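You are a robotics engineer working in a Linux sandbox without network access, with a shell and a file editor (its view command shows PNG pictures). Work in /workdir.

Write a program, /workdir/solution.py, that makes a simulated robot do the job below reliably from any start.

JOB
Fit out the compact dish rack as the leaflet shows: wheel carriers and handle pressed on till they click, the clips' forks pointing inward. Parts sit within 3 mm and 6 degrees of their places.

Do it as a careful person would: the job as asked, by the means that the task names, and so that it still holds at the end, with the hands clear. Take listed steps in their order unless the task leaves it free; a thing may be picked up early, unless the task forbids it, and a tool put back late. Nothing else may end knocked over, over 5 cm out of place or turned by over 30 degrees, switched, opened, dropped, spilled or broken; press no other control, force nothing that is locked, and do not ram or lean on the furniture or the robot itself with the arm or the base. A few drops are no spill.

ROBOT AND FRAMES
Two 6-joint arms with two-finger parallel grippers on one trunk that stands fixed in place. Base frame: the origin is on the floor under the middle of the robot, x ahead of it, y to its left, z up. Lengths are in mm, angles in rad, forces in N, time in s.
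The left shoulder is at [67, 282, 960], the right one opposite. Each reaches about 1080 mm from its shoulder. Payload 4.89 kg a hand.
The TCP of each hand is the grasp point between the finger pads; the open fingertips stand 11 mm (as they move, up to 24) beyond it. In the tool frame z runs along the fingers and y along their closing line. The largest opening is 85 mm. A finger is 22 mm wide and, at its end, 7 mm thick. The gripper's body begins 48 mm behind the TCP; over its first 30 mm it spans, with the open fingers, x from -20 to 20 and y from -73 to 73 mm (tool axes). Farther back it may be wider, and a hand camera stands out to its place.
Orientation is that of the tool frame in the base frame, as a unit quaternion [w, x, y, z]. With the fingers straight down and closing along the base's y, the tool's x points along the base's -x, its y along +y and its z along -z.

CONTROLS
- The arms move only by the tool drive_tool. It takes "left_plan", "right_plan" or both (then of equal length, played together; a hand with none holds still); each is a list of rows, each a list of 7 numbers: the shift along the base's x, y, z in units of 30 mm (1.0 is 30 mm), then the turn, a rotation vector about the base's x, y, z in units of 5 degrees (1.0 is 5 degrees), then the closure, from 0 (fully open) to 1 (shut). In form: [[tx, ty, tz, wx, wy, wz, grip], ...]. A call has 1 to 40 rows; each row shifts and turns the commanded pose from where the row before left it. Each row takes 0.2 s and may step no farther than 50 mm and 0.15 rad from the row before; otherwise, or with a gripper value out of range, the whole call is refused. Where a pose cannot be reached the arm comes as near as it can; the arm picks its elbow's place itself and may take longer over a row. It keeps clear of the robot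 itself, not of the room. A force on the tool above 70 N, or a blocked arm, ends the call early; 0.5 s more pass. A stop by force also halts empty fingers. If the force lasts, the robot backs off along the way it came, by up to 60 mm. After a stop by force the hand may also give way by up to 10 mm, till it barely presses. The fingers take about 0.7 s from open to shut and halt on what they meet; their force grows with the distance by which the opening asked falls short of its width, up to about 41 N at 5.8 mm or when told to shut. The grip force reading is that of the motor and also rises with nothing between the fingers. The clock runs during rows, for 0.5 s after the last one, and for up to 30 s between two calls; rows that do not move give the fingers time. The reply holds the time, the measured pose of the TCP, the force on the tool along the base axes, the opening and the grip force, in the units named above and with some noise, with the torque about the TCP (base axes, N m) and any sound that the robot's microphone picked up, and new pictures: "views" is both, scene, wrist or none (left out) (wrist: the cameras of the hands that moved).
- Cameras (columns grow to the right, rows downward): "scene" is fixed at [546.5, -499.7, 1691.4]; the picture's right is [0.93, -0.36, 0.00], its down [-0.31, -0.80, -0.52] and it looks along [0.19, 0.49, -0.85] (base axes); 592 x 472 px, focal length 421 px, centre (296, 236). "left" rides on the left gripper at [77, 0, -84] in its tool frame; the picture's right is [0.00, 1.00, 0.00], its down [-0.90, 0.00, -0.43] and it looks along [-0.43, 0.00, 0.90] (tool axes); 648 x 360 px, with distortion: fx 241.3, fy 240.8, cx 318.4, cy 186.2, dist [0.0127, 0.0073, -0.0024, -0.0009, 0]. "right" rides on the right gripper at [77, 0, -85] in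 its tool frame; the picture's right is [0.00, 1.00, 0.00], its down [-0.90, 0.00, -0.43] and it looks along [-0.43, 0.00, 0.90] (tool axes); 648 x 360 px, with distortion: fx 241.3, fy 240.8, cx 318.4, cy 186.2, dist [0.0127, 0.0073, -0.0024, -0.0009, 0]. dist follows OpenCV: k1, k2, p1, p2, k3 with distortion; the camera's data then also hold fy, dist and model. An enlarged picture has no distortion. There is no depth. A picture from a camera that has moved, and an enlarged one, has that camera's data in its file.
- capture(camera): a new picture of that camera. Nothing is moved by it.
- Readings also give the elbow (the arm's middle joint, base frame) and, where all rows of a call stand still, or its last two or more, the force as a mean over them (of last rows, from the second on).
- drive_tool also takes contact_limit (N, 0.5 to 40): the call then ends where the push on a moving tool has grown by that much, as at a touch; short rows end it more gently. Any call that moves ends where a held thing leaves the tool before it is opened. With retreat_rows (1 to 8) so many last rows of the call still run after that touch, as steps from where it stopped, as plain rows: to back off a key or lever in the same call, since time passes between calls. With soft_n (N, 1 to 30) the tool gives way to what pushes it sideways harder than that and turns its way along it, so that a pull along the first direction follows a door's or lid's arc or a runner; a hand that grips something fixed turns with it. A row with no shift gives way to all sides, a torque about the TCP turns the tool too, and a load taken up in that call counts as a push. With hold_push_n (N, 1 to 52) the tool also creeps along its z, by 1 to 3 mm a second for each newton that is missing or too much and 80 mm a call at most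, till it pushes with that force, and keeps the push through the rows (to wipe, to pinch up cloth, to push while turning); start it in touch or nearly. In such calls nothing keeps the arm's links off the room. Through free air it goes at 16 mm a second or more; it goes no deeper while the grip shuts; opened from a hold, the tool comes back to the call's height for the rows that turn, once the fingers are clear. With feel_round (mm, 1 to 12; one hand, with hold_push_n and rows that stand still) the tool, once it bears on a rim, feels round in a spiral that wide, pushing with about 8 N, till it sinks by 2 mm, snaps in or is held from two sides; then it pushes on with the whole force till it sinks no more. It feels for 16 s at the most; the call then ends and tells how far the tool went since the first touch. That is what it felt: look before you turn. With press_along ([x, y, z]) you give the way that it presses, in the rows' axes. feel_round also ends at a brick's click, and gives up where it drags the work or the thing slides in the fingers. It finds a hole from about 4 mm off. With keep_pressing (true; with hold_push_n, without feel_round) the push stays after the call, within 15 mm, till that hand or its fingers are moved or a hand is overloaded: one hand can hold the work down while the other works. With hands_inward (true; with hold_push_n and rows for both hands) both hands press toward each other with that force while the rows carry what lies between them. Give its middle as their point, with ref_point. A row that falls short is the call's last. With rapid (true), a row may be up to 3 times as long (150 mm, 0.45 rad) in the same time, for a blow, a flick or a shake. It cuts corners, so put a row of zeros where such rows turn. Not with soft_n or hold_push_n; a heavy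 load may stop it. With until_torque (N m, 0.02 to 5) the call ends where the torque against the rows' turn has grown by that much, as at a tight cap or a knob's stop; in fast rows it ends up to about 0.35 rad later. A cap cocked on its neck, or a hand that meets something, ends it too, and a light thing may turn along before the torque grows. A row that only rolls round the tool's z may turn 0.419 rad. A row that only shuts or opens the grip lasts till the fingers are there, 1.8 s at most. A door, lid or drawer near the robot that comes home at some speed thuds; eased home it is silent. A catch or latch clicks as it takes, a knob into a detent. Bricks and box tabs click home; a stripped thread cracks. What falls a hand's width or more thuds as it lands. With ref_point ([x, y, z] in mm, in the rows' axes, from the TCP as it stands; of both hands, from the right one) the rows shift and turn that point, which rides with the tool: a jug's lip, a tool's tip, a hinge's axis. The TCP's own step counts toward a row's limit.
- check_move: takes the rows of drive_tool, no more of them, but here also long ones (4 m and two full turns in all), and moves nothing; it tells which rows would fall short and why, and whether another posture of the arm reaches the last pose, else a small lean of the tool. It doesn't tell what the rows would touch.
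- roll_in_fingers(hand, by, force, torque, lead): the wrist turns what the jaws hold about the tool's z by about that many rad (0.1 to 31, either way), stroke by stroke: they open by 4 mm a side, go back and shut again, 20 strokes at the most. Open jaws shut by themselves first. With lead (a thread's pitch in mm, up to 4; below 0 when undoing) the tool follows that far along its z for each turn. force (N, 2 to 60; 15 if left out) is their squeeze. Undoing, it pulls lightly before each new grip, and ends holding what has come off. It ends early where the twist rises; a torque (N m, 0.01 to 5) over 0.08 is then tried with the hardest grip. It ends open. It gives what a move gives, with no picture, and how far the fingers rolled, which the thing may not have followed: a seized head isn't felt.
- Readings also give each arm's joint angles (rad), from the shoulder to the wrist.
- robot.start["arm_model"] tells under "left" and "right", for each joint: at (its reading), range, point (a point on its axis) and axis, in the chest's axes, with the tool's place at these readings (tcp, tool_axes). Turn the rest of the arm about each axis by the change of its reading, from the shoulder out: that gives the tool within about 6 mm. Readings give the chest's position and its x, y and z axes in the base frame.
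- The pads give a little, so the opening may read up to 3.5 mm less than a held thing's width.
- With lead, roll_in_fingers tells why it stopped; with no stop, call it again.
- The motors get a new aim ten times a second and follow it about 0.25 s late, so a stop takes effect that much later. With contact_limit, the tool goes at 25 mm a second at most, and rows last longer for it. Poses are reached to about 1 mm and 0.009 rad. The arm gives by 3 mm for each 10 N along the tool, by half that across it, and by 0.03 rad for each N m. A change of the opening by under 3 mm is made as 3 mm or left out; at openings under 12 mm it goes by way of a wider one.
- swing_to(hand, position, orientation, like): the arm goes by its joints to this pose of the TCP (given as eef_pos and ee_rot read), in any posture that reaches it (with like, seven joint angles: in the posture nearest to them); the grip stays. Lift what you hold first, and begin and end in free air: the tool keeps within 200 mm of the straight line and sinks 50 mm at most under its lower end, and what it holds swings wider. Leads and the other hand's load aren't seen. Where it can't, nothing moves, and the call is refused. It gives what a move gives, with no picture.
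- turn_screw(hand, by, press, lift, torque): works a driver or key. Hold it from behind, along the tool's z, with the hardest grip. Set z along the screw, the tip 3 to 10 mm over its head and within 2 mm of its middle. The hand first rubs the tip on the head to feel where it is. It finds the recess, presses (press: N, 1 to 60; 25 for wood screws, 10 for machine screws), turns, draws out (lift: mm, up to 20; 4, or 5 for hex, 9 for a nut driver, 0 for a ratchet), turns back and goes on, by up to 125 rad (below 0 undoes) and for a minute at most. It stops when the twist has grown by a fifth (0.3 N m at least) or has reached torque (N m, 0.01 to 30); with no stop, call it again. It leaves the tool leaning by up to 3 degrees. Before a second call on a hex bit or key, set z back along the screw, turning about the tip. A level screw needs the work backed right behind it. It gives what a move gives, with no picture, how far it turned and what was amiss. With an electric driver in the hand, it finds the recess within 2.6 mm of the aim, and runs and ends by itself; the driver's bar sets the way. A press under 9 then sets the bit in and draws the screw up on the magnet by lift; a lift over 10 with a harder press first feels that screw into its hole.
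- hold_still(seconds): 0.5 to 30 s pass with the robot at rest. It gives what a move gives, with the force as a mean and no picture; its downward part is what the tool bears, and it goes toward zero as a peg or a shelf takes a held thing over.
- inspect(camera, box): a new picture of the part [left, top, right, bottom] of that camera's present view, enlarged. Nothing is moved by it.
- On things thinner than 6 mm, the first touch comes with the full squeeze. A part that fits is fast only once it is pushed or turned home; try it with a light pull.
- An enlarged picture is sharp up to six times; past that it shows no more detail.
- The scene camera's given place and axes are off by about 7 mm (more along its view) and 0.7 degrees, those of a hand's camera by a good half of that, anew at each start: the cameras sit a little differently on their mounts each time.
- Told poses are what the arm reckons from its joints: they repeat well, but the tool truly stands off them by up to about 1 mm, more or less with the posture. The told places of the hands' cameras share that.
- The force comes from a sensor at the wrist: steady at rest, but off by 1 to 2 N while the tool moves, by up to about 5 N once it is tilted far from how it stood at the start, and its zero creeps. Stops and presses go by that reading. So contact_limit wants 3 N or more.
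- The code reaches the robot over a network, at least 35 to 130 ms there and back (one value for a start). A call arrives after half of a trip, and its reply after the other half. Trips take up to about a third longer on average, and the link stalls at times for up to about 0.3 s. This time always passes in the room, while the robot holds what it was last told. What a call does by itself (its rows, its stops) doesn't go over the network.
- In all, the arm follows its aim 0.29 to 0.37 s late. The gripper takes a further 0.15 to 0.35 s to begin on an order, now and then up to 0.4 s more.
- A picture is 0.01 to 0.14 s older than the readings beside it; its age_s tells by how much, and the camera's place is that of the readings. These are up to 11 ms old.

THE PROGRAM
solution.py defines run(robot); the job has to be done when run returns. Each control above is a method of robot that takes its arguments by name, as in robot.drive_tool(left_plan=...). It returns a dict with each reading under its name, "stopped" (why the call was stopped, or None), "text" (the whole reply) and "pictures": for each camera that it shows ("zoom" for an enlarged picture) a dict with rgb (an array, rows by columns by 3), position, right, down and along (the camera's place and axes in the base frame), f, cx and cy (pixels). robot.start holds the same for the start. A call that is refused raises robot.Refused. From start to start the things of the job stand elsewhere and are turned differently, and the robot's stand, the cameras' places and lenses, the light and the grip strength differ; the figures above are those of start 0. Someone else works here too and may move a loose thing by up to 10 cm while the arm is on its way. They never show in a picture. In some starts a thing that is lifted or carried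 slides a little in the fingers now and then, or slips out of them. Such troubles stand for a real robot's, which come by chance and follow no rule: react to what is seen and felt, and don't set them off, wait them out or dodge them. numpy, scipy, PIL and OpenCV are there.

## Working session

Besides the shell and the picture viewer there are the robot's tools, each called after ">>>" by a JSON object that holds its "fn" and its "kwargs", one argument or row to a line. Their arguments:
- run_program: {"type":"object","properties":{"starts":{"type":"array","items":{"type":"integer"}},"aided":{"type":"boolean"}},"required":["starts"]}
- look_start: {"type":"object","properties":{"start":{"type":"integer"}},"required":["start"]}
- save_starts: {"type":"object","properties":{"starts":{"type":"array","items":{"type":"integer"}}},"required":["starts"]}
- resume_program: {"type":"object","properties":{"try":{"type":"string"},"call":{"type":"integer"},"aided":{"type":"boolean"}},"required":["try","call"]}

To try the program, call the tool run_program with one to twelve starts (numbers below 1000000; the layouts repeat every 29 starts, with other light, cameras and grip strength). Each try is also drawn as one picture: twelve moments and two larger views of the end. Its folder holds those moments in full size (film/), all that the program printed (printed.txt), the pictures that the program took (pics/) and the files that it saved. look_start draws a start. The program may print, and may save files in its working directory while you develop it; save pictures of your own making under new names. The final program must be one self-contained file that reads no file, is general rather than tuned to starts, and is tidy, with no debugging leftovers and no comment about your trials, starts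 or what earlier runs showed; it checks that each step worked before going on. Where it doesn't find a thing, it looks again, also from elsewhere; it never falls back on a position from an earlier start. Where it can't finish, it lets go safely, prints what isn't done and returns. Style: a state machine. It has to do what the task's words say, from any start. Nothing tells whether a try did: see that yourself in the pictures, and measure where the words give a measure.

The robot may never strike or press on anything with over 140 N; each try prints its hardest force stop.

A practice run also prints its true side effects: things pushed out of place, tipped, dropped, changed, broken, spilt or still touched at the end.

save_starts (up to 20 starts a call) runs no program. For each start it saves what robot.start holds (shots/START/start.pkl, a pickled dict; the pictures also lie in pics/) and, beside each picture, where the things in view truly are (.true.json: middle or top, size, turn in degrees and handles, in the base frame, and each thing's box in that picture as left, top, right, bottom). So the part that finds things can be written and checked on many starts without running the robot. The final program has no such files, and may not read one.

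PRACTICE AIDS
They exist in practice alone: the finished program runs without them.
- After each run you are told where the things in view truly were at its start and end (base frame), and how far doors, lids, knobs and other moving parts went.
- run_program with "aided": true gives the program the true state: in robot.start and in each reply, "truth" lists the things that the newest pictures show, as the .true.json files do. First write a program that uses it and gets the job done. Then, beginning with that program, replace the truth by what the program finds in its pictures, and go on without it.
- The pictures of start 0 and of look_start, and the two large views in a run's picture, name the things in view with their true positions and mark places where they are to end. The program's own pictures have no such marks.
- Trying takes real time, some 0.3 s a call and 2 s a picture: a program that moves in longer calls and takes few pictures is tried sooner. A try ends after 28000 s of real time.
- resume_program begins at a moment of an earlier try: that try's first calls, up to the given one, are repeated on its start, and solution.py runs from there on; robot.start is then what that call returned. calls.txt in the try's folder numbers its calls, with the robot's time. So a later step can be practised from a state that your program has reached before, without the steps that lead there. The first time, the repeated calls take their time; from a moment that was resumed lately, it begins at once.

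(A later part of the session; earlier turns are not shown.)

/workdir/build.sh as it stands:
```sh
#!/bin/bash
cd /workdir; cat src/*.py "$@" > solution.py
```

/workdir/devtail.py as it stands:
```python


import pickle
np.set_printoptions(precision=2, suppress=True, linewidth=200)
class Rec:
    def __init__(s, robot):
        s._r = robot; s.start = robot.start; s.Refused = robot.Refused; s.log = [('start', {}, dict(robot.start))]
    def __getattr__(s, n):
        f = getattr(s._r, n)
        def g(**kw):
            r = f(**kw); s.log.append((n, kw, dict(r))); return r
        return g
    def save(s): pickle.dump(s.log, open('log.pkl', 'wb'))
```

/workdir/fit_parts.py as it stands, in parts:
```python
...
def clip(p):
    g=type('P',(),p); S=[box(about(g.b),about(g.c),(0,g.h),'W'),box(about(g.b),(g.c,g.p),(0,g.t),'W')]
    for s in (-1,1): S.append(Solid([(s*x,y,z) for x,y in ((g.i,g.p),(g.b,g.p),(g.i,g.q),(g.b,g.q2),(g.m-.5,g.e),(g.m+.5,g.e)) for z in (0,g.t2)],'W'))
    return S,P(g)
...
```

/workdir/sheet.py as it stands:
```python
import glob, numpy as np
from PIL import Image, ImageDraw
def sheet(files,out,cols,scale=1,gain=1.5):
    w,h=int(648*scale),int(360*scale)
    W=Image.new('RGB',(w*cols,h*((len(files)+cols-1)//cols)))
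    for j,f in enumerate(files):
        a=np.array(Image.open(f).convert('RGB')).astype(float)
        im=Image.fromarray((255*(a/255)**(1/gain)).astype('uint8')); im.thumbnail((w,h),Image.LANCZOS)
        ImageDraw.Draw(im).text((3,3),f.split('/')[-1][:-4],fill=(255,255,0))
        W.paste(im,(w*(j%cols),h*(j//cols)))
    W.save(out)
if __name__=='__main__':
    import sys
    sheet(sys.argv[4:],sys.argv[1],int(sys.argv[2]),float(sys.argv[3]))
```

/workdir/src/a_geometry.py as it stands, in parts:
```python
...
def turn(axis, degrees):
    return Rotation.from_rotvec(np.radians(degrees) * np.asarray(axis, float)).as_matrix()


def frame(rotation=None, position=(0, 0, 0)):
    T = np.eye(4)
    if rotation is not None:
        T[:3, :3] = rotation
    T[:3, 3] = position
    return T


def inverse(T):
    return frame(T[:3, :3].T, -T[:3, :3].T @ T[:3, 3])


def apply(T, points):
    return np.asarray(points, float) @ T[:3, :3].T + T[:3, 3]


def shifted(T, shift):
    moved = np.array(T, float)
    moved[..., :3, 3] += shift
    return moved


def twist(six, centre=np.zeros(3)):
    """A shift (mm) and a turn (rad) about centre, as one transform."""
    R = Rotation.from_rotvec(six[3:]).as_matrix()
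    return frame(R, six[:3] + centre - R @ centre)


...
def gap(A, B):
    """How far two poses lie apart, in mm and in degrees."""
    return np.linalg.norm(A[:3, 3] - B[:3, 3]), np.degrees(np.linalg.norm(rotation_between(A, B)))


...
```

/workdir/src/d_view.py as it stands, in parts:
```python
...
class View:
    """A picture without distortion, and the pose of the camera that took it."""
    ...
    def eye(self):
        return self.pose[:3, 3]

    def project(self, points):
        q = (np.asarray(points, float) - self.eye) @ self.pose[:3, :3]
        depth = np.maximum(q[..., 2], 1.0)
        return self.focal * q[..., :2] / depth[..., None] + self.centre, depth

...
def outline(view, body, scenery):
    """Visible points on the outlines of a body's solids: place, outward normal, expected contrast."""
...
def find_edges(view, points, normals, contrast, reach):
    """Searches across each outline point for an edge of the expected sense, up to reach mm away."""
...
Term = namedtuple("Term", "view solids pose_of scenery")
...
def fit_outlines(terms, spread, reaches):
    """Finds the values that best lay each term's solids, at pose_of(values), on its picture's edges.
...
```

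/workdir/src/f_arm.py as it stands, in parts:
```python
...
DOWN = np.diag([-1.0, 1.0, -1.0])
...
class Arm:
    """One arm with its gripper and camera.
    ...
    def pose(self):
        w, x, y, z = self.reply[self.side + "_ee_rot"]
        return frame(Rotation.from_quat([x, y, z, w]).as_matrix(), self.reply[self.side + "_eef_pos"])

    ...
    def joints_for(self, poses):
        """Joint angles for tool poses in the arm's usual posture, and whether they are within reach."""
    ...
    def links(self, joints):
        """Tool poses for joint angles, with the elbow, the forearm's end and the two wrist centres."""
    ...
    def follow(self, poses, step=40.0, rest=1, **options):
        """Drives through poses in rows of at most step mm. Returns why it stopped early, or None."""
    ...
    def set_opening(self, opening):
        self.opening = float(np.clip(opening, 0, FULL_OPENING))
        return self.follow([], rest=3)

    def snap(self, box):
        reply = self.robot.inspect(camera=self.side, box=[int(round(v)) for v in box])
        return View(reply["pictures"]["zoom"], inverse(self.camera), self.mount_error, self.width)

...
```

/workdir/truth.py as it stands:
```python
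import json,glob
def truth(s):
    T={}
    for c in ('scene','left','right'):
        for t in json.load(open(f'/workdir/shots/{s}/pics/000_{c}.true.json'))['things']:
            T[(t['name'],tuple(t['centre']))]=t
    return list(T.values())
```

```bash
cd /workdir && cut -c1-260 runs/010_start0/printed.txt
```

```text
down t 6.7 p [ 748.  -225.4  795.4] F [-0.2  0.1  0.2] M [-0.01, -0.02, 0.02] w 46.4 g 0.1 stop None [] []
shut t 8.8 p [ 748.  -225.4  795.5] F [-0.2 -0.2  0.2] M [0.03, -0.02, 0.01] w 36.0 g 41.2 stop None [] []
lift t 10.2 p [ 748. -226.  900.] F [-0.1 -0.1 -0.6] M [0.02, -0.02, -0.01] w 36.0 g 41.1 stop None [] []
hover t 16.5 p [ 710.5 -134.1  834.7] F [ 0.1 -0.4 -0.3] M [0.06, 0.0, 0.0] w 36.0 g 40.4 stop None [] []
hover 0 -3 t 17.6 p [ 711.3 -137.8  832.5] F [ 0.3  0.  -0.2] M [0.02, 0.04, 0.01] w 36.0 g 40.6 stop None [] []
   touch t 19.0 p [ 711.5 -136.9  822.7] F [-1.8  3.   6.7] M [0.11, 0.05, 0.0] w 36.0 g 40.7 stop None [] []
   up t 20.1 p [ 711.2 -137.9  833. ] F [ 0.3 -0.4 -0.6] M [0.05, 0.04, -0.01] w 36.0 g 40.9 stop None [] []
hover 0 -2.2 t 21.2 p [ 711.2 -137.9  833. ] F [ 0.5 -0.4 -0.9] M [0.06, 0.06, -0.01] w 36.0 g 40.8 stop None [] []
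   touch t 22.6 p [ 711.3 -137.   823.2] F [-0.4 -0.1  6.5] M [0.05, 0.07, 0.0] w 36.0 g 41.3 stop None [] []
   up t 23.7 p [ 711.  -137.7  832.7] F [ 0.3  0.2 -1. ] M [-0.04, 0.03, -0.01] w 36.0 g 41.0 stop None [] []
hover 0 -1.5 t 24.8 p [ 711.3 -136.8  832.6] F [ 0.3 -0.7 -0.5] M [0.1, 0.03, -0.01] w 36.0 g 41.1 stop None [] []
   touch t 26.2 p [ 711.5 -136.9  822.7] F [-0.9 -0.8  6.4] M [-0.04, 0.08, 0.0] w 36.0 g 41.1 stop None [] []
   up t 27.3 p [ 711.4 -137.   832.7] F [ 0.1 -0.1 -0.9] M [0.02, 0.01, -0.02] w 36.0 g 40.7 stop None [] []
hover 0 -1 t 28.4 p [ 711.4 -136.9  832.7] F [ 0.3  0.  -0.7] M [0.01, 0.03, -0.03] w 36.0 g 40.5 stop None [] []
   touch t 29.8 p [ 711.8 -136.7  822.9] F [-1.3 -0.5  6.5] M [-0.08, 0.11, 0.0] w 36.0 g 41.0 stop None [] []
   up t 30.9 p [ 711.6 -136.9  832.7] F [ 0.4  0.  -0.9] M [0.01, 0.06, -0.01] w 36.0 g 41.0 stop None [] []
hover 0 1 t 32.0 p [ 711.3 -134.6  832.5] F [ 0.4 -0.9 -0.6] M [0.14, 0.04, -0.01] w 36.0 g 41.2 stop None [] []
   touch t 33.4 p [ 711.4 -135.8  822.9] F [-0.2 -4.   6.6] M [-0.12, 0.08, 0.01] w 36.0 g 41.0 stop None [] []
   up t 34.5 p [ 711.6 -134.4  833. ] F [ 0.  -0.2 -1.1] M [0.03, -0.01, -0.01] w 36.0 g 41.1 stop None [] []
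hover 0 1.5 t 35.6 p [ 711.5 -134.4  832.9] F [-0.3 -0.3 -1. ] M [0.03, -0.03, -0.02] w 36.0 g 40.8 stop None [] []
   touch t 37.0 p [ 711.5 -135.1  826.6] F [ 0.1 -0.4 -0.1] M [-0.05, 0.05, -0.01] w 36.0 g 40.8 stop stopped in row 2 (right hand): the force on the tool changed by as much as was asked; the commanded pose now lies on the row's line, as far along as the tool 
   up t 38.1 p [ 711.8 -135.   833. ] F [ 0.1 -0.1 -0.5] M [0.01, 0.0, -0.02] w 36.0 g 40.7 stop None [] []
hover 0 2 t 39.2 p [ 712.  -133.9  833.8] F [ 0.3 -0.1 -0.5] M [0.01, 0.03, 0.0] w 36.0 g 41.0 stop None [] []
   touch t 40.6 p [ 711.5 -134.8  823.2] F [-2.  -4.7  6. ] M [-0.19, 0.12, 0.0] w 36.0 g 40.7 stop None [] []
   up t 41.7 p [ 711.3 -133.4  833.1] F [ 0.5  0.  -0.8] M [0.0, 0.07, -0.01] w 36.0 g 41.3 stop None [] []
hover 0 3 t 42.8 p [ 711.8 -132.2  833.2] F [ 0.5 -0.5 -0.2] M [0.07, 0.05, 0.0] w 36.0 g 40.8 stop None [] []
   touch t 44.1 p [ 711.7 -132.   829.6] F [-0.3 -0.1  0.9] M [0.05, -0.02, 0.0] w 36.0 g 40.6 stop stopped in row 2 (right hand): the force on the tool changed by as much as was asked; the commanded pose now lies on the row's line, as far along as the tool go
   up t 45.2 p [ 711.6 -132.1  832.5] F [ 0.6 -0.2 -0.2] M [0.04, 0.08, -0.02] w 36.0 g 41.3 stop None [] []
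hover -3 0 t 46.3 p [ 708.9 -135.7  833. ] F [ 0.3  0.3 -0.4] M [-0.04, 0.04, -0.01] w 36.0 g 41.0 stop None [] []
   touch t 47.6 p [ 708.6 -135.6  829.5] F [0.4 0.2 0.7] M [-0.02, -0.01, -0.01] w 36.0 g 40.9 stop stopped in row 2 (right hand): the force on the tool changed by as much as was asked; the commanded pose now lies on the row's line, as far along as the tool go
   up t 48.7 p [ 708.6 -135.6  832.4] F [0.3 0.  0. ] M [0.0, 0.03, -0.01] w 36.0 g 40.4 stop None [] []
hover -2 0 t 49.8 p [ 709.6 -136.1  832.2] F [-0.5 -0.3 -0.2] M [0.03, -0.08, -0.02] w 36.0 g 41.0 stop None [] []
   touch t 51.1 p [ 710.2 -135.4  826.4] F [ 0.1  0.1 -1. ] M [-0.01, 0.0, -0.02] w 36.0 g 40.3 stop stopped in row 2 (right hand): the force on the tool changed by as much as was asked; the commanded pose now lies on the row's line, as far along as the tool g
   up t 52.2 p [ 710.7 -135.6  832.7] F [ 0.   0.  -0.7] M [0.0, -0.02, -0.01] w 36.0 g 40.6 stop None [] []
hover -1.5 0 t 53.3 p [ 710.9 -135.5  833.8] F [ 0.1 -0.2 -1. ] M [0.03, 0.02, 0.0] w 36.0 g 40.5 stop None [] []
   touch t 54.7 p [ 710.6 -135.4  823.1] F [-0.6 -0.1  5.4] M [-0.03, -0.01, -0.01] w 36.0 g 40.7 stop None [] []
   up t 55.8 p [ 710.6 -135.3  832.8] F [-0.6 -0.3 -1.1] M [0.05, -0.11, -0.01] w 36.0 g 40.6 stop None [] []
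hover -1 0 t 56.9 p [ 710.6 -135.3  832.8] F [-0.3 -0.3 -1. ] M [0.03, -0.08, -0.01] w 36.0 g 40.6 stop None [] []
   touch t 58.3 p [ 710.6 -135.1  822.9] F [-1.1 -0.8  6. ] M [0.01, 0.04, 0.01] w 36.0 g 40.2 stop None [] []
   up t 59.4 p [ 710.6 -135.3  832.7] F [ 0.1  0.1 -0.6] M [0.0, 0.0, -0.02] w 36.0 g 40.7 stop None [] []
hover 1 0 t 60.5 p [ 712.8 -136.1  832.7] F [ 0.1 -0.3 -0.7] M [0.04, 0.01, -0.01] w 36.0 g 41.1 stop None [] []
   touch t 61.8 p [ 712.1 -135.9  827.7] F [ 0.5  0.1 -0.7] M [-0.01, 0.06, -0.01] w 36.0 g 41.0 stop stopped in row 2 (right hand): the force on the tool changed by as much as was asked; the commanded pose now lies on the row's line, as far along as the tool 
   up t 62.9 p [ 711.9 -135.8  832.8] F [ 0.1  0.1 -1.1] M [-0.01, 0.01, -0.01] w 36.0 g 41.2 stop None [] []
hover 1.5 0 t 64.0 p [ 713.  -135.9  833.9] F [ 0.3  0.  -1.4] M [0.01, 0.03, -0.01] w 36.0 g 41.2 stop None [] []
   touch t 65.5 p [ 712.7 -135.7  823. ] F [-0.9  0.   5.1] M [0.0, 0.08, 0.0] w 36.0 g 40.0 stop None [] []
   up t 66.5 p [ 712.7 -135.8  833.5] F [ 0.   0.3 -0.5] M [-0.05, -0.01, -0.01] w 36.0 g 40.6 stop None [] []
hover 2 0 t 67.6 p [ 713.6 -136.1  833.6] F [-0.2  0.4 -0.6] M [-0.06, -0.05, -0.02] w 36.0 g 41.5 stop None [] []
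   touch t 69.0 p [ 713.2 -135.6  823. ] F [-1.6 -0.2  5.6] M [0.0, 0.1, 0.01] w 36.0 g 41.2 stop None [] []
   up t 70.1 p [ 713.2 -135.9  833.7] F [ 0.5  0.2 -0.6] M [-0.03, 0.05, -0.01] w 36.0 g 40.4 stop None [] []
hover 3 0 t 71.2 p [ 714.6 -135.1  833.6] F [ 0.  -0.2 -0.5] M [0.04, -0.01, -0.01] w 36.0 g 41.0 stop None [] []
   touch t 72.7 p [ 713.7 -136.   822.8] F [-3.3 -0.2  4. ] M [0.03, 0.16, 0.01] w 36.0 g 40.8 stop None [] []
   up t 73.8 p [ 714.6 -136.1  833.4] F [ 0.3 -0.2 -0.5] M [0.03, 0.05, -0.01] w 36.0 g 41.0 stop None [] []
hover t 74.9 p [ 713.4 -133.2  833.7] F [ 0.2  0.  -0.5] M [0.0, 0.02, 0.0] w 36.0 g 41.1 stop None [] []
   touch t 76.2 p [ 713.8 -133.1  829.4] F [0.4 0.  0.6] M [0.03, 0.03, 0.0] w 36.0 g 40.6 stop stopped in row 2 (right hand): the force on the tool changed by as much as was asked; the commanded pose now lies on the row's line, as far along as the tool got ["
feel t 81.8 p [ 713.  -135.8  810.2] F [-3.4  1.5  2.9] M [0.0, -0.02, 0.01] w 36.0 g 41.0 stop stopped in row 3 (right hand): it sank and bears again, or is held from two sides; the commanded pose is now the measured one ['the right tool went since the first 
time: 81.8
left_eef_pos: [595.3, 314.1, 1033.5]
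left_ee_rot: [0.0, 0.0, 1.0, 0.0]
left_wrist_force: [-0.7, -0.2, -0.2]
left_mean force: [-0.1, -0.08, -0.39]
left_moment: [0.03, -0.1, 0.0]
left_width: 85.2
left_gripper_force: 0.0
left_joint angles: [-0.052, 0.122, 0.0, 1.724, 1.847, 1.571, -0.054]
left_elbow: [112.0, 416.0, 1382.1]
right_eef_pos: [713.0, -135.8, 810.2]
right_ee_rot: [0.002, 0.707, -0.707, -0.003]
right_wrist_force: [-3.4, 1.5, 2.9]
right_mean force: [-1.39, -0.71, 9.79]
right_moment: [0.0, -0.02, 0.01]
right_width: 36.0
right_gripper_force: 41.0
right_joint angles: [0.22, 0.723, 0.0, 1.464, 2.178, 1.571, -1.351]
right_elbow: [332.0, -352.1, 1279.1]
right joints allow a turn about the tool's z of: [4.363, -1.571]
the right tool went since the first touch: [-0.6, -2.8, -18.7]
chest position: [-0.2, 0.2, 960.1]
chest axes: [[1.0, 0.0, 0.0002], [0.0, 1.0, -0.0001], [-0.0002, 0.0001, 1.0]]
heard: snap
stopped in row 3 (right hand): it sank and bears again, or is held from two sides; the commanded pose is now the measured one
rest t 83.1 p [ 713.  -135.9  810.2] F [-3.2  1.1  2.3] M [0.06, -0.05, 0.0] w 36.0 g 40.6 stop None [] []
open t 84.8 p [ 713.  -135.8  810.3] F [-0.1  0.1  0.2] M [0.0, -0.01, 0.0] w 46.4 g 0.0 stop None [] []
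up t 86.1 p [ 713.4 -136.2  890. ] F [-0.1  0.1 -0.4] M [-0.02, -0.01, -0.03] w 46.4 g 0.0 stop None [] []
```

```bash
cd /workdir
cat > e3.py <<'EOF'
def say(a,tag):
    r=a.reply
    print(tag,'t',r['time'],'p',a.pose[:3,3],'F',a.force,'w',a.width,'stop',(r['stopped'] or '')[30:75],r.get('heard',''),[r[k] for k in r if 'went since' in k])
def go(a,T):
    q0=a.joints_for(a.aim)[0]; q1,ok=a.joints_for(T)
    n=int(max(2,np.abs(q1-q0).max()/.1,gap(a.aim,T)[0]/35))+1
    st=a.follow(a.links(np.linspace(q0,q1,n)[1:])[0])
    if st or not ok or gap(a.pose,T)[0]>1.5: print(a.side,ok,st,gap(a.pose,T),q1,a.reply[a.side+'_joint angles'])
def at(x,y,z,yaw): return frame(turn(Z,yaw)@DOWN,(x,y,z))
EOF
cat > e4.py <<'EOF'
def run(robot):
    robot=Rec(robot)
    L,R=Arm(robot,'left'),Arm(robot,'right')
    park=lambda a: go(a,frame(turn(Z,-25*a.inward)@DOWN,(430,-560*a.inward,1080)))
    def pp(name,a,pick,op,place,rise,over,top=960):
        a.opening=op
        go(a,at(pick[0],pick[1],top,pick[3]))
        a.follow([at(pick[0],pick[1],pick[2]+30,pick[3])])
        a.follow([at(*pick)],contact_limit=8); say(a,name+' down')
        a.set_opening(0); say(a,' shut')
        a.follow([at(pick[0],pick[1],top,pick[3])]); say(a,' lift')
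        go(a,at(place[0],place[1],top,place[3]))
        a.follow([at(place[0],place[1],place[2]+rise+4,place[3])]); say(a,' hover'); a.snap([164,150,484,330])
        for z in list(np.linspace(rise-3,0,4))+list(range(-3,-over,-3)):
            st=a.follow([at(place[0],place[1],place[2]+z,place[3])],contact_limit=14,rest=2); say(a,'  z%d'%z)
            if st:
                a.follow([],rest=3,hold_push_n=25,feel_round=4); say(a,'  feel'); break
        a.set_opening(op); say(a,' open')
        a.follow([shifted(a.aim,(top-a.aim[2,3])*Z)]); a.snap([164,100,484,280])
    cx,cy=774.6,45.1
    park(R)
    pp('tine',L,(704,398,740+40+24.8,86),22,(cx,cy+121.2,740+27.8+40+24.8,0),12,10)
    pp('handle',L,(649,342,740+8+24.7,79),30,(cx-118,cy,740+101.7+8+24.7,90),16,16)
    park(L)
    cx,cy=775.2,44.4
    B=frame(turn(Z,109),(921,-364,740)); p=apply(B,(27.5,23,50+24.7))
    pp('basket',R,(*p,19),16,(cx-23,cy-109.4+27.5,740+27.8+50+24.7,0),13,10,top=1000)
    pp('divider',R,(885,-269,745+75+24.8,0),18,(cx,cy-109.4,740+27.8+3+75+24.8,90),72,7,top=1000)
    C=frame(turn(Z,-30),(609,-54,740)); p=apply(C,(0,-20,4+24.6))
    pp('clip',R,(*p,60),32,(cx+118,cy+21.1,740+101.7+4+24.6,180),17,13)
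    robot.save()
EOF
./build.sh devtail.py e3.py e4.py
```

```text
(no output)
```

>>> {"fn": "run_program", "kwargs": {
  "starts": [0],
  "aided": true
}}

```text
start 0: the program ran to its end; ended at 156 s after 94 calls; force stops 0; side effects: none; picture: runs/011_start0/film.png
truly, at the start (base frame, mm): tine row middle [704.0, 398.0, 772.0], turned -4.0 degrees; tine row middle [782.0, 368.0, 772.0], turned 165.0 degrees; tine row middle [1006.0, 211.0, 772.0], turned -3.0 degrees; tine row middle [882.0, 378.0, 772.0], turned 7.0 degrees; tine row middle [955.0, 326.0, 772.0], turned 179.0 degrees; narrow cutlery basket middle [921.0, -364.0, 777.0], turned 109.0 degrees; basket divider middle [885.0, -192.0, 791.0], turned 0.0 degrees; basket divider middle [885.0, -232.0, 791.0], turned 0.0 degrees; basket divider middle [885.0, -269.0, 791.0], turned 0.0 degrees; stem glass clip middle [609.0, -54.0, 749.0], turned 150.0 degrees; stem glass clip middle [1074.0, -176.0, 749.0], turned -117.0 degrees; wheel carrier middle [657.0, -219.0, 750.0], turned -121.0 degrees; wheel carrier middle [690.0, -354.0, 750.0], turned 78.0 degrees; wheel carrier middle [966.0, -50.0, 750.0], turned -2.0 degrees; wheel carrier middle [748.0, -226.0, 763.0], turned -8.0 degrees; rack handle middle [649.0, 342.0, 754.0], turned -101.0 degrees
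truly, at the end (base frame, mm): tine row middle [775.0, 167.0, 800.0], turned -90.0 degrees; tine row middle [782.0, 368.0, 772.0], turned 165.0 degrees; tine row middle [1006.0, 211.0, 772.0], turned -3.0 degrees; tine row middle [882.0, 378.0, 772.0], turned 7.0 degrees; tine row middle [955.0, 326.0, 772.0], turned 179.0 degrees; narrow cutlery basket middle [776.0, -65.0, 805.0], turned 90.0 degrees; basket divider middle [885.0, -192.0, 791.0], turned 0.0 degrees; basket divider middle [885.0, -232.0, 791.0], turned 0.0 degrees; basket divider middle [776.0, -65.0, 818.0], turned 90.0 degrees; stem glass clip middle [609.0, -54.0, 749.0], turned 150.0 degrees; stem glass clip middle [1074.0, -176.0, 749.0], turned -117.0 degrees; wheel carrier middle [657.0, -219.0, 750.0], turned -121.0 degrees; wheel carrier middle [690.0, -354.0, 750.0], turned 78.0 degrees; wheel carrier middle [966.0, -50.0, 750.0], turned -2.0 degrees; wheel carrier middle [748.0, -226.0, 763.0], turned -8.0 degrees; rack handle middle [657.0, 44.0, 856.0], turned -90.0 degrees
4 -0.8] w 2.7 stop   []
  z10 t 86.4 p [752.4 -37.3 853. ] F [ 0.  -0.3 -0.5] w 2.7 stop   []
  z6 t 87.7 p [752.4 -37.3 849.5] F [-0.3 -0.6 -0.3] w 2.7 stop   []
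  z3 t 89.0 p [752.5 -37.3 846.2] F [ 0.1 -0.1 -0.1] w 2.7 stop   []
  z0 t 90.2 p [752.6 -37.3 843.1] F [-0.2  0.  -0.3] w 2.7 stop   []
  z-3 t 91.5 p [752.6 -37.3 842.7] F [-0.4 -0.1  6.3] w 2.7 stop   []
  z-6 t 92.8 p [752.6 -37.2 842.7] F [-1.8 -0.5 10.1] w 2.7 stop   []
  z-9 t 94.1 p [752.6 -37.  842.6] F [-3.2 -1.3 16.1] w 2.7 stop   []
 open t 96.2 p [752.6 -37.1 842.6] F [-0.2 -0.3  0.6] w 16.0 stop   []
divider down t 104.3 p [ 885.1 -269.   845.5] F [-0.1 -0.1  0. ] w 18.9 stop   []
 shut t 106.2 p [ 885.1 -269.   845.6] F [-0.1 -0.3 -0.2] w 6.0 stop   []
 lift t 107.8 p [ 885.  -269.1 1000.6] F [-0.1  0.  -1. ] w 6.0 stop   []
 hover t 112.4 p [775.  -65.  947.3] F [-0.3 -0.2 -0.2] w 6.0 stop   []
  z69 t 113.9 p [775.5 -65.  939.9] F [-0.4  0.1 -0.3] w 6.0 stop   []
  z46 t 115.9 p [775.1 -64.9 917.4] F [0.3 0.3 0. ] w 6.0 stop   []
  z23 t 117.9 p [775.5 -64.8 894.2] F [-0.4  0.  -0.4] w 6.0 stop   []
  z0 t 120.0 p [775.3 -64.7 872.5] F [-0.2 -0.2  2.4] w 6.0 stop   []
  z-3 t 121.2 p [775.3 -64.7 872.5] F [-0.9 -0.7  8.1] w 6.0 stop   []
  z-6 t 122.5 p [775.6 -64.7 872.5] F [-1.5 -1.2 14.1] w 6.0 stop   []
 open t 124.7 p [775.5 -64.7 872.5] F [ 0.1 -0.1  0. ] w 18.0 stop   []
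clip down t 132.2 p [598.6 -71.5 786.7] F [ 0.1 -0.3 -0.5] w 32.0 stop  the force on the tool changed by as much as   []
 shut t 134.0 p [598.4 -71.5 786.9] F [ 0.   0.1 -0.6] w 0.0 stop   []
 lift t 135.9 p [599.  -71.7 961.1] F [-0.1 -0.7  0.1] w 0.0 stop   []
right False None (np.float64(70.95153275299981), np.float64(0.6170884657200038)) [0.39 1.3  0.   0.   0.   2.75] [0.391, 1.276, 0.0, 0.04, 1.319, 1.578, -2.749]
 hover t 141.9 p [831.   39.9 939.6] F [0.  0.1 0.3] w 0.0 stop   []
  z14 t 143.3 p [830.5  39.6 932.7] F [-0.3 -0.4 -0.2] w 0.0 stop   []
  z9 t 144.6 p [830.7  39.6 928. ] F [ 0.  -0.2  0. ] w 0.0 stop   []
  z4 t 145.9 p [831.   39.7 924. ] F [0.1 0.1 0.7] w 0.0 stop   []
  z0 t 147.2 p [830.8  39.7 918.2] F [-0.1 -0.4 -0.2] w 0.0 stop   []
  z-3 t 148.5 p [830.7  39.7 916.1] F [-0.1  0.2 -0.2] w 0.0 stop   []
  z-6 t 149.8 p [830.5  39.7 912.6] F [-0.3 -0.2 -0.3] w 0.0 stop   []
  z-9 t 151.1 p [830.6  39.6 909.9] F [-0.2 -0.1  0.2] w 0.0 stop   []
  z-12 t 152.4 p [830.8  39.8 906.7] F [0.2 0.3 0. ] w 0.0 stop   []
 open t 154.3 p [830.8  39.8 906.7] F [0.4 0.2 0.1] w 32.0 stop   []
```

```bash
cd /workdir && head -34 runs/011_start0/printed.txt | cut -c1-150; python3 sheet.py /tmp/s.png 3 0.75 $(ls runs/011_start0/pics/*zoom*.png | head -8)
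```

```text
tine down t 10.9 p [704.2 398.4 804.4] F [-0.8  0.4  0.3] w 21.6 stop   []
 shut t 12.8 p [704.2 398.4 804.5] F [-0.8 -0.3  0.1] w 12.1 stop   []
 lift t 14.5 p [703.8 398.3 960.3] F [-0.2  0.  -1.1] w 12.1 stop   []
 hover t 19.1 p [774.5 166.7 848.6] F [ 0.   0.3 -0.4] w 12.1 stop   []
  z9 t 20.6 p [774.6 166.8 842. ] F [-0.5  0.2 -0.3] w 12.1 stop   []
  z6 t 21.9 p [774.8 166.8 839. ] F [ 2.   0.3 -0.3] w 12.1 stop   []
  z3 t 23.1 p [775.  166.8 835.9] F [ 0.1  0.2 -0.4] w 12.1 stop   []
  z0 t 24.4 p [774.9 166.7 832.8] F [-0.2 -0.1 -0.4] w 12.1 stop   []
  z-3 t 25.7 p [775.2 166.5 832.7] F [ 0.2 -0.1  3.6] w 12.1 stop   []
  z-6 t 27.0 p [775.2 166.6 832.6] F [-0.9  0.1 11.5] w 12.1 stop   []
  z-9 t 28.3 p [775.2 166.5 832.4] F [-1.8  0.2 17.7] w 12.1 stop   []
 open t 30.8 p [775.2 166.5 832.4] F [-0.3 -0.3 -0.7] w 21.6 stop   []
handle down t 39.5 p [648.8 341.8 772.4] F [ 0.  -0.1  0.2] w 29.6 stop   []
 shut t 41.2 p [648.8 341.8 772.5] F [ 0.3 -0.4 -0.2] w 18.0 stop   []
 lift t 43.1 p [648.5 341.7 960.5] F [ 0.  -0.6 -0.9] w 18.0 stop   []
 hover t 47.0 p [656.4  46.  895. ] F [ 0.  -0.1 -0.5] w 18.0 stop   []
  z13 t 48.5 p [656.3  45.5 888. ] F [-1.  -1.8  1.4] w 18.0 stop   []
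  z8 t 49.8 p [656.4  45.3 883.3] F [-0.4 -0.7 -0.6] w 18.0 stop   []
  z4 t 51.1 p [656.5  45.3 879.2] F [ 0.  -0.1 -0.5] w 18.0 stop   []
  z0 t 52.4 p [656.4  45.1 875.9] F [-0.6 -0.1  2.1] w 18.0 stop   []
  z-3 t 53.7 p [656.7  45.  875.8] F [-0.5  0.   8.5] w 18.0 stop   []
  z-6 t 55.0 p [656.8  44.9 875.6] F [-2.2  1.  14.9] w 18.0 stop   []
  z-9 t 56.3 p [656.7  44.7 874.6] F [-3.9  1.9 19.3] w 18.0 stop  snap []
  z-12 t 57.6 p [656.7  44.7 874.6] F [-4.9  2.6 25.5] w 18.0 stop   []
  z-15 t 58.9 p [656.6  44.7 874.6] F [-6.4  3.2 31.8] w 18.0 stop   []
 open t 61.0 p [656.8  44.7 873.4] F [-0.2 -0.1 -0.4] w 29.9 stop   []
basket down t 76.7 p [ 890.6 -344.9  814.7] F [0.  0.1 0.2] w 15.6 stop   []
 shut t 78.6 p [ 890.7 -344.9  814.6] F [-0.5 -0.1  2.4] w 2.7 stop   []
 lift t 80.5 p [ 889.9 -345.1 1000.7] F [ 0.3 -0.1 -1.8] w 2.7 stop   []
 hover t 84.9 p [752.3 -37.1 860. ] F [ 0.  -0.4 -0.8] w 2.7 stop   []
  z10 t 86.4 p [752.4 -37.3 853. ] F [ 0.  -0.3 -0.5] w 2.7 stop   []
  z6 t 87.7 p [752.4 -37.3 849.5] F [-0.3 -0.6 -0.3] w 2.7 stop   []
  z3 t 89.0 p [752.5 -37.3 846.2] F [ 0.1 -0.1 -0.1] w 2.7 stop   []
  z0 t 90.2 p [752.6 -37.3 843.1] F [-0.2  0.  -0.3] w 2.7 stop   []
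```

View /tmp/s.png

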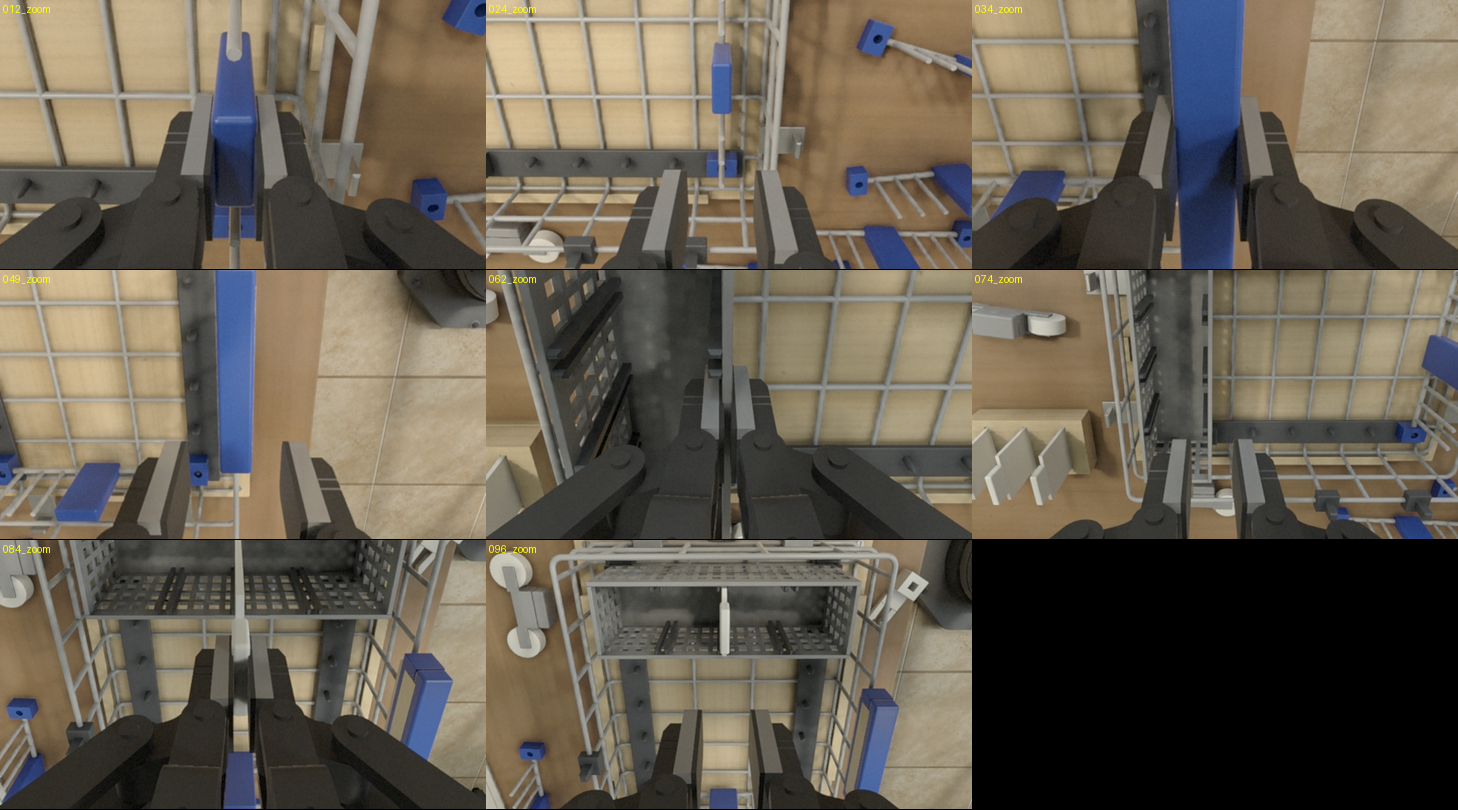

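```bash
cd /workdir
cat > off.py <<'EOF'
"""offline helpers"""
import glob,pickle,time,sys
src=''.join(open(f).read() for f in sorted(glob.glob('/workdir/src/*.py')))
open('/tmp/allsrc.py','w').write(src)
exec(compile(src,'/tmp/allsrc.py','exec'))
from PIL import Image
from truth import truth
np.set_printoptions(precision=2,suppress=True,linewidth=200)
class FakeRobot:
    def __init__(s,log): s.start=log[0][2]
def load(run):
    log=pickle.load(open(f'/workdir/runs/{run}/log.pkl','rb'))
    rob=FakeRobot(log); arms={s:Arm(rob,s) for s in('left','right')}; views={'left':[],'right':[]}
    last=log[0][2]
    for n,kw,r in log[1:]:
        if n=='inspect':
            a=arms[kw['camera']]
            views[kw['camera']].append(View(r['pictures']['zoom'],inverse(a.camera),np.eye(4),last[kw['camera']+'_width']))
        elif 'left_width' in r: last=r
    return log,arms,views
def draw(view,bodies,scenery=(),scale=1,gain=1.5,edges=None):
    im=(255*(np.clip(view.rgb-5,0,255)/255)**(1/gain)).astype(np.uint8)
    im=cv2.resize(im,None,fx=scale,fy=scale,interpolation=cv2.INTER_CUBIC)
    for b in bodies:
        p,n,c=outline(view,b,[s for s in scenery if s is not b])
        if not len(p): continue
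        px=view.project(p)[0]
        col=np.tile((255,0,0),(len(p),1))
        if edges:
            e,_,tr,sc=find_edges(view,p,n,c,edges)
            ok=(np.linalg.norm(e-px,axis=1)/sc<0.35+0.9/sc)&(tr>.2); col[ok]=(0,255,0)
        for q,k in zip((px+.5)*scale-.5,col): cv2.circle(im,tuple(np.round(q).astype(int)),0 if scale<2 else 1,tuple(int(v) for v in k),-1)
    return im
def tile(ims,cols,out='/tmp/s.png'):
    h=max(i.shape[0] for i in ims); w=max(i.shape[1] for i in ims)
    W=np.zeros((h*((len(ims)+cols-1)//cols),w*cols,3),np.uint8)
    for j,i in enumerate(ims):
        if i.ndim==2: i=np.dstack([i]*3)
        W[h*(j//cols):h*(j//cols)+i.shape[0],w*(j%cols):w*(j%cols)+i.shape[1]]=i
    Image.fromarray(W).save(out)
EOF
cat > t1.py <<'EOF'
from off import *
ims=[]
for s in range(10):
    log,arms,views=load(f'008_start{s}')
    for side in views:
        v=views[side][1]
        t0=time.time()
        term=Term(v,v.fingers.solids,lambda x:v.told@inverse(twist(x))@inverse(v.told)@v.tool,[])
        fit=fit_outlines([term],[4,4,8,.001,.001,.007],(9,7,5,3,2,1,1))
        print(s,side,fit.values*[1,1,1,57,57,57],round(fit.support,2),fit.count,round(time.time()-t0,2))
        v.pose=v.told@twist(fit.values)
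        if s<6: ims.append(draw(v,[v.fingers],edges=1,scale=1)[150:])
tile(ims,2)
EOF
python3 t1.py; python3 -c "
from truth import truth
import numpy as np
for k in ('tine row','narrow cutlery basket','basket divider','stem glass clip','wheel carrier','rack handle'):
    P=np.array([t['centre'] for s in range(20) for t in truth(s) if t['name']==k]);print(k,len(P),P.min(0),P.max(0))"
```

```text
0 left [-0.19  1.53 10.39 -0.   -0.   -0.01] 0.27 53 0.01
0 right [ 0.65  1.01  0.08 -0.    0.    0.  ] 0.26 52 0.01
1 left [-3.73 -3.07 -5.04  0.   -0.    0.08] 0.52 50 0.01
1 right [-0.22  3.36  2.42 -0.   -0.    0.05] 0.25 50 0.01
2 left [-2.06  1.64  5.97 -0.   -0.    0.03] 0.27 52 0.01
2 right [-0.48 -0.05  9.48  0.   -0.    0.02] 0.24 54 0.01
3 left [ 2.74  1.01  0.12 -0.    0.    0.03] 0.71 50 0.01
3 right [ 0.74  3.4   1.74 -0.    0.   -0.01] 0.2 50 0.01
4 left [-0.77  0.87 -4.4  -0.   -0.   -0.01] 0.41 50 0.01
4 right [ 4.33  1.03  8.21 -0.    0.   -0.05] 0.27 53 0.01
5 left [-0.52  4.07 -7.83 -0.   -0.   -0.02] 0.28 48 0.01
5 right [ 4.11 -0.08  1.15  0.    0.   -0.01] 0.29 51 0.01
6 left [ 1.81 -0.05 -0.46  0.    0.    0.  ] 0.45 50 0.01
6 right [-0.83  1.52  0.32 -0.   -0.    0.02] 0.16 50 0.01
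7 left [-4.41 -1.67 -6.13  0.   -0.    0.02] 0.41 50 0.01
7 right [-2.22 -2.29 -3.1   0.   -0.   -0.01] 0.23 50 0.01
8 left [ 2.76  3.15  1.89 -0.    0.    0.04] 0.66 50 0.01
8 right [-0.28  2.15 -4.79 -0.   -0.   -0.  ] 0.51 50 0.01
9 left [-0.62  0.9  -1.87 -0.   -0.    0.03] 0.6 50 0.01
9 right [-0.29  2.57 -3.6  -0.   -0.   -0.01] 0.37 50 0.01
tine row 100 [656.  52. 772.] [1069.  481.  772.]
narrow cutlery basket 20 [ 805. -471.  777.] [ 937. -260.  777.]
basket divider 60 [ 867. -385.  791.] [960. -92. 791.]
stem glass clip 40 [ 604. -456.  749.] [1074.   11.  749.]
wheel carrier 80 [ 592. -477.  750.] [1039.   19.  763.]
rack handle 20 [601. 120. 749.] [708. 484. 754.]
```

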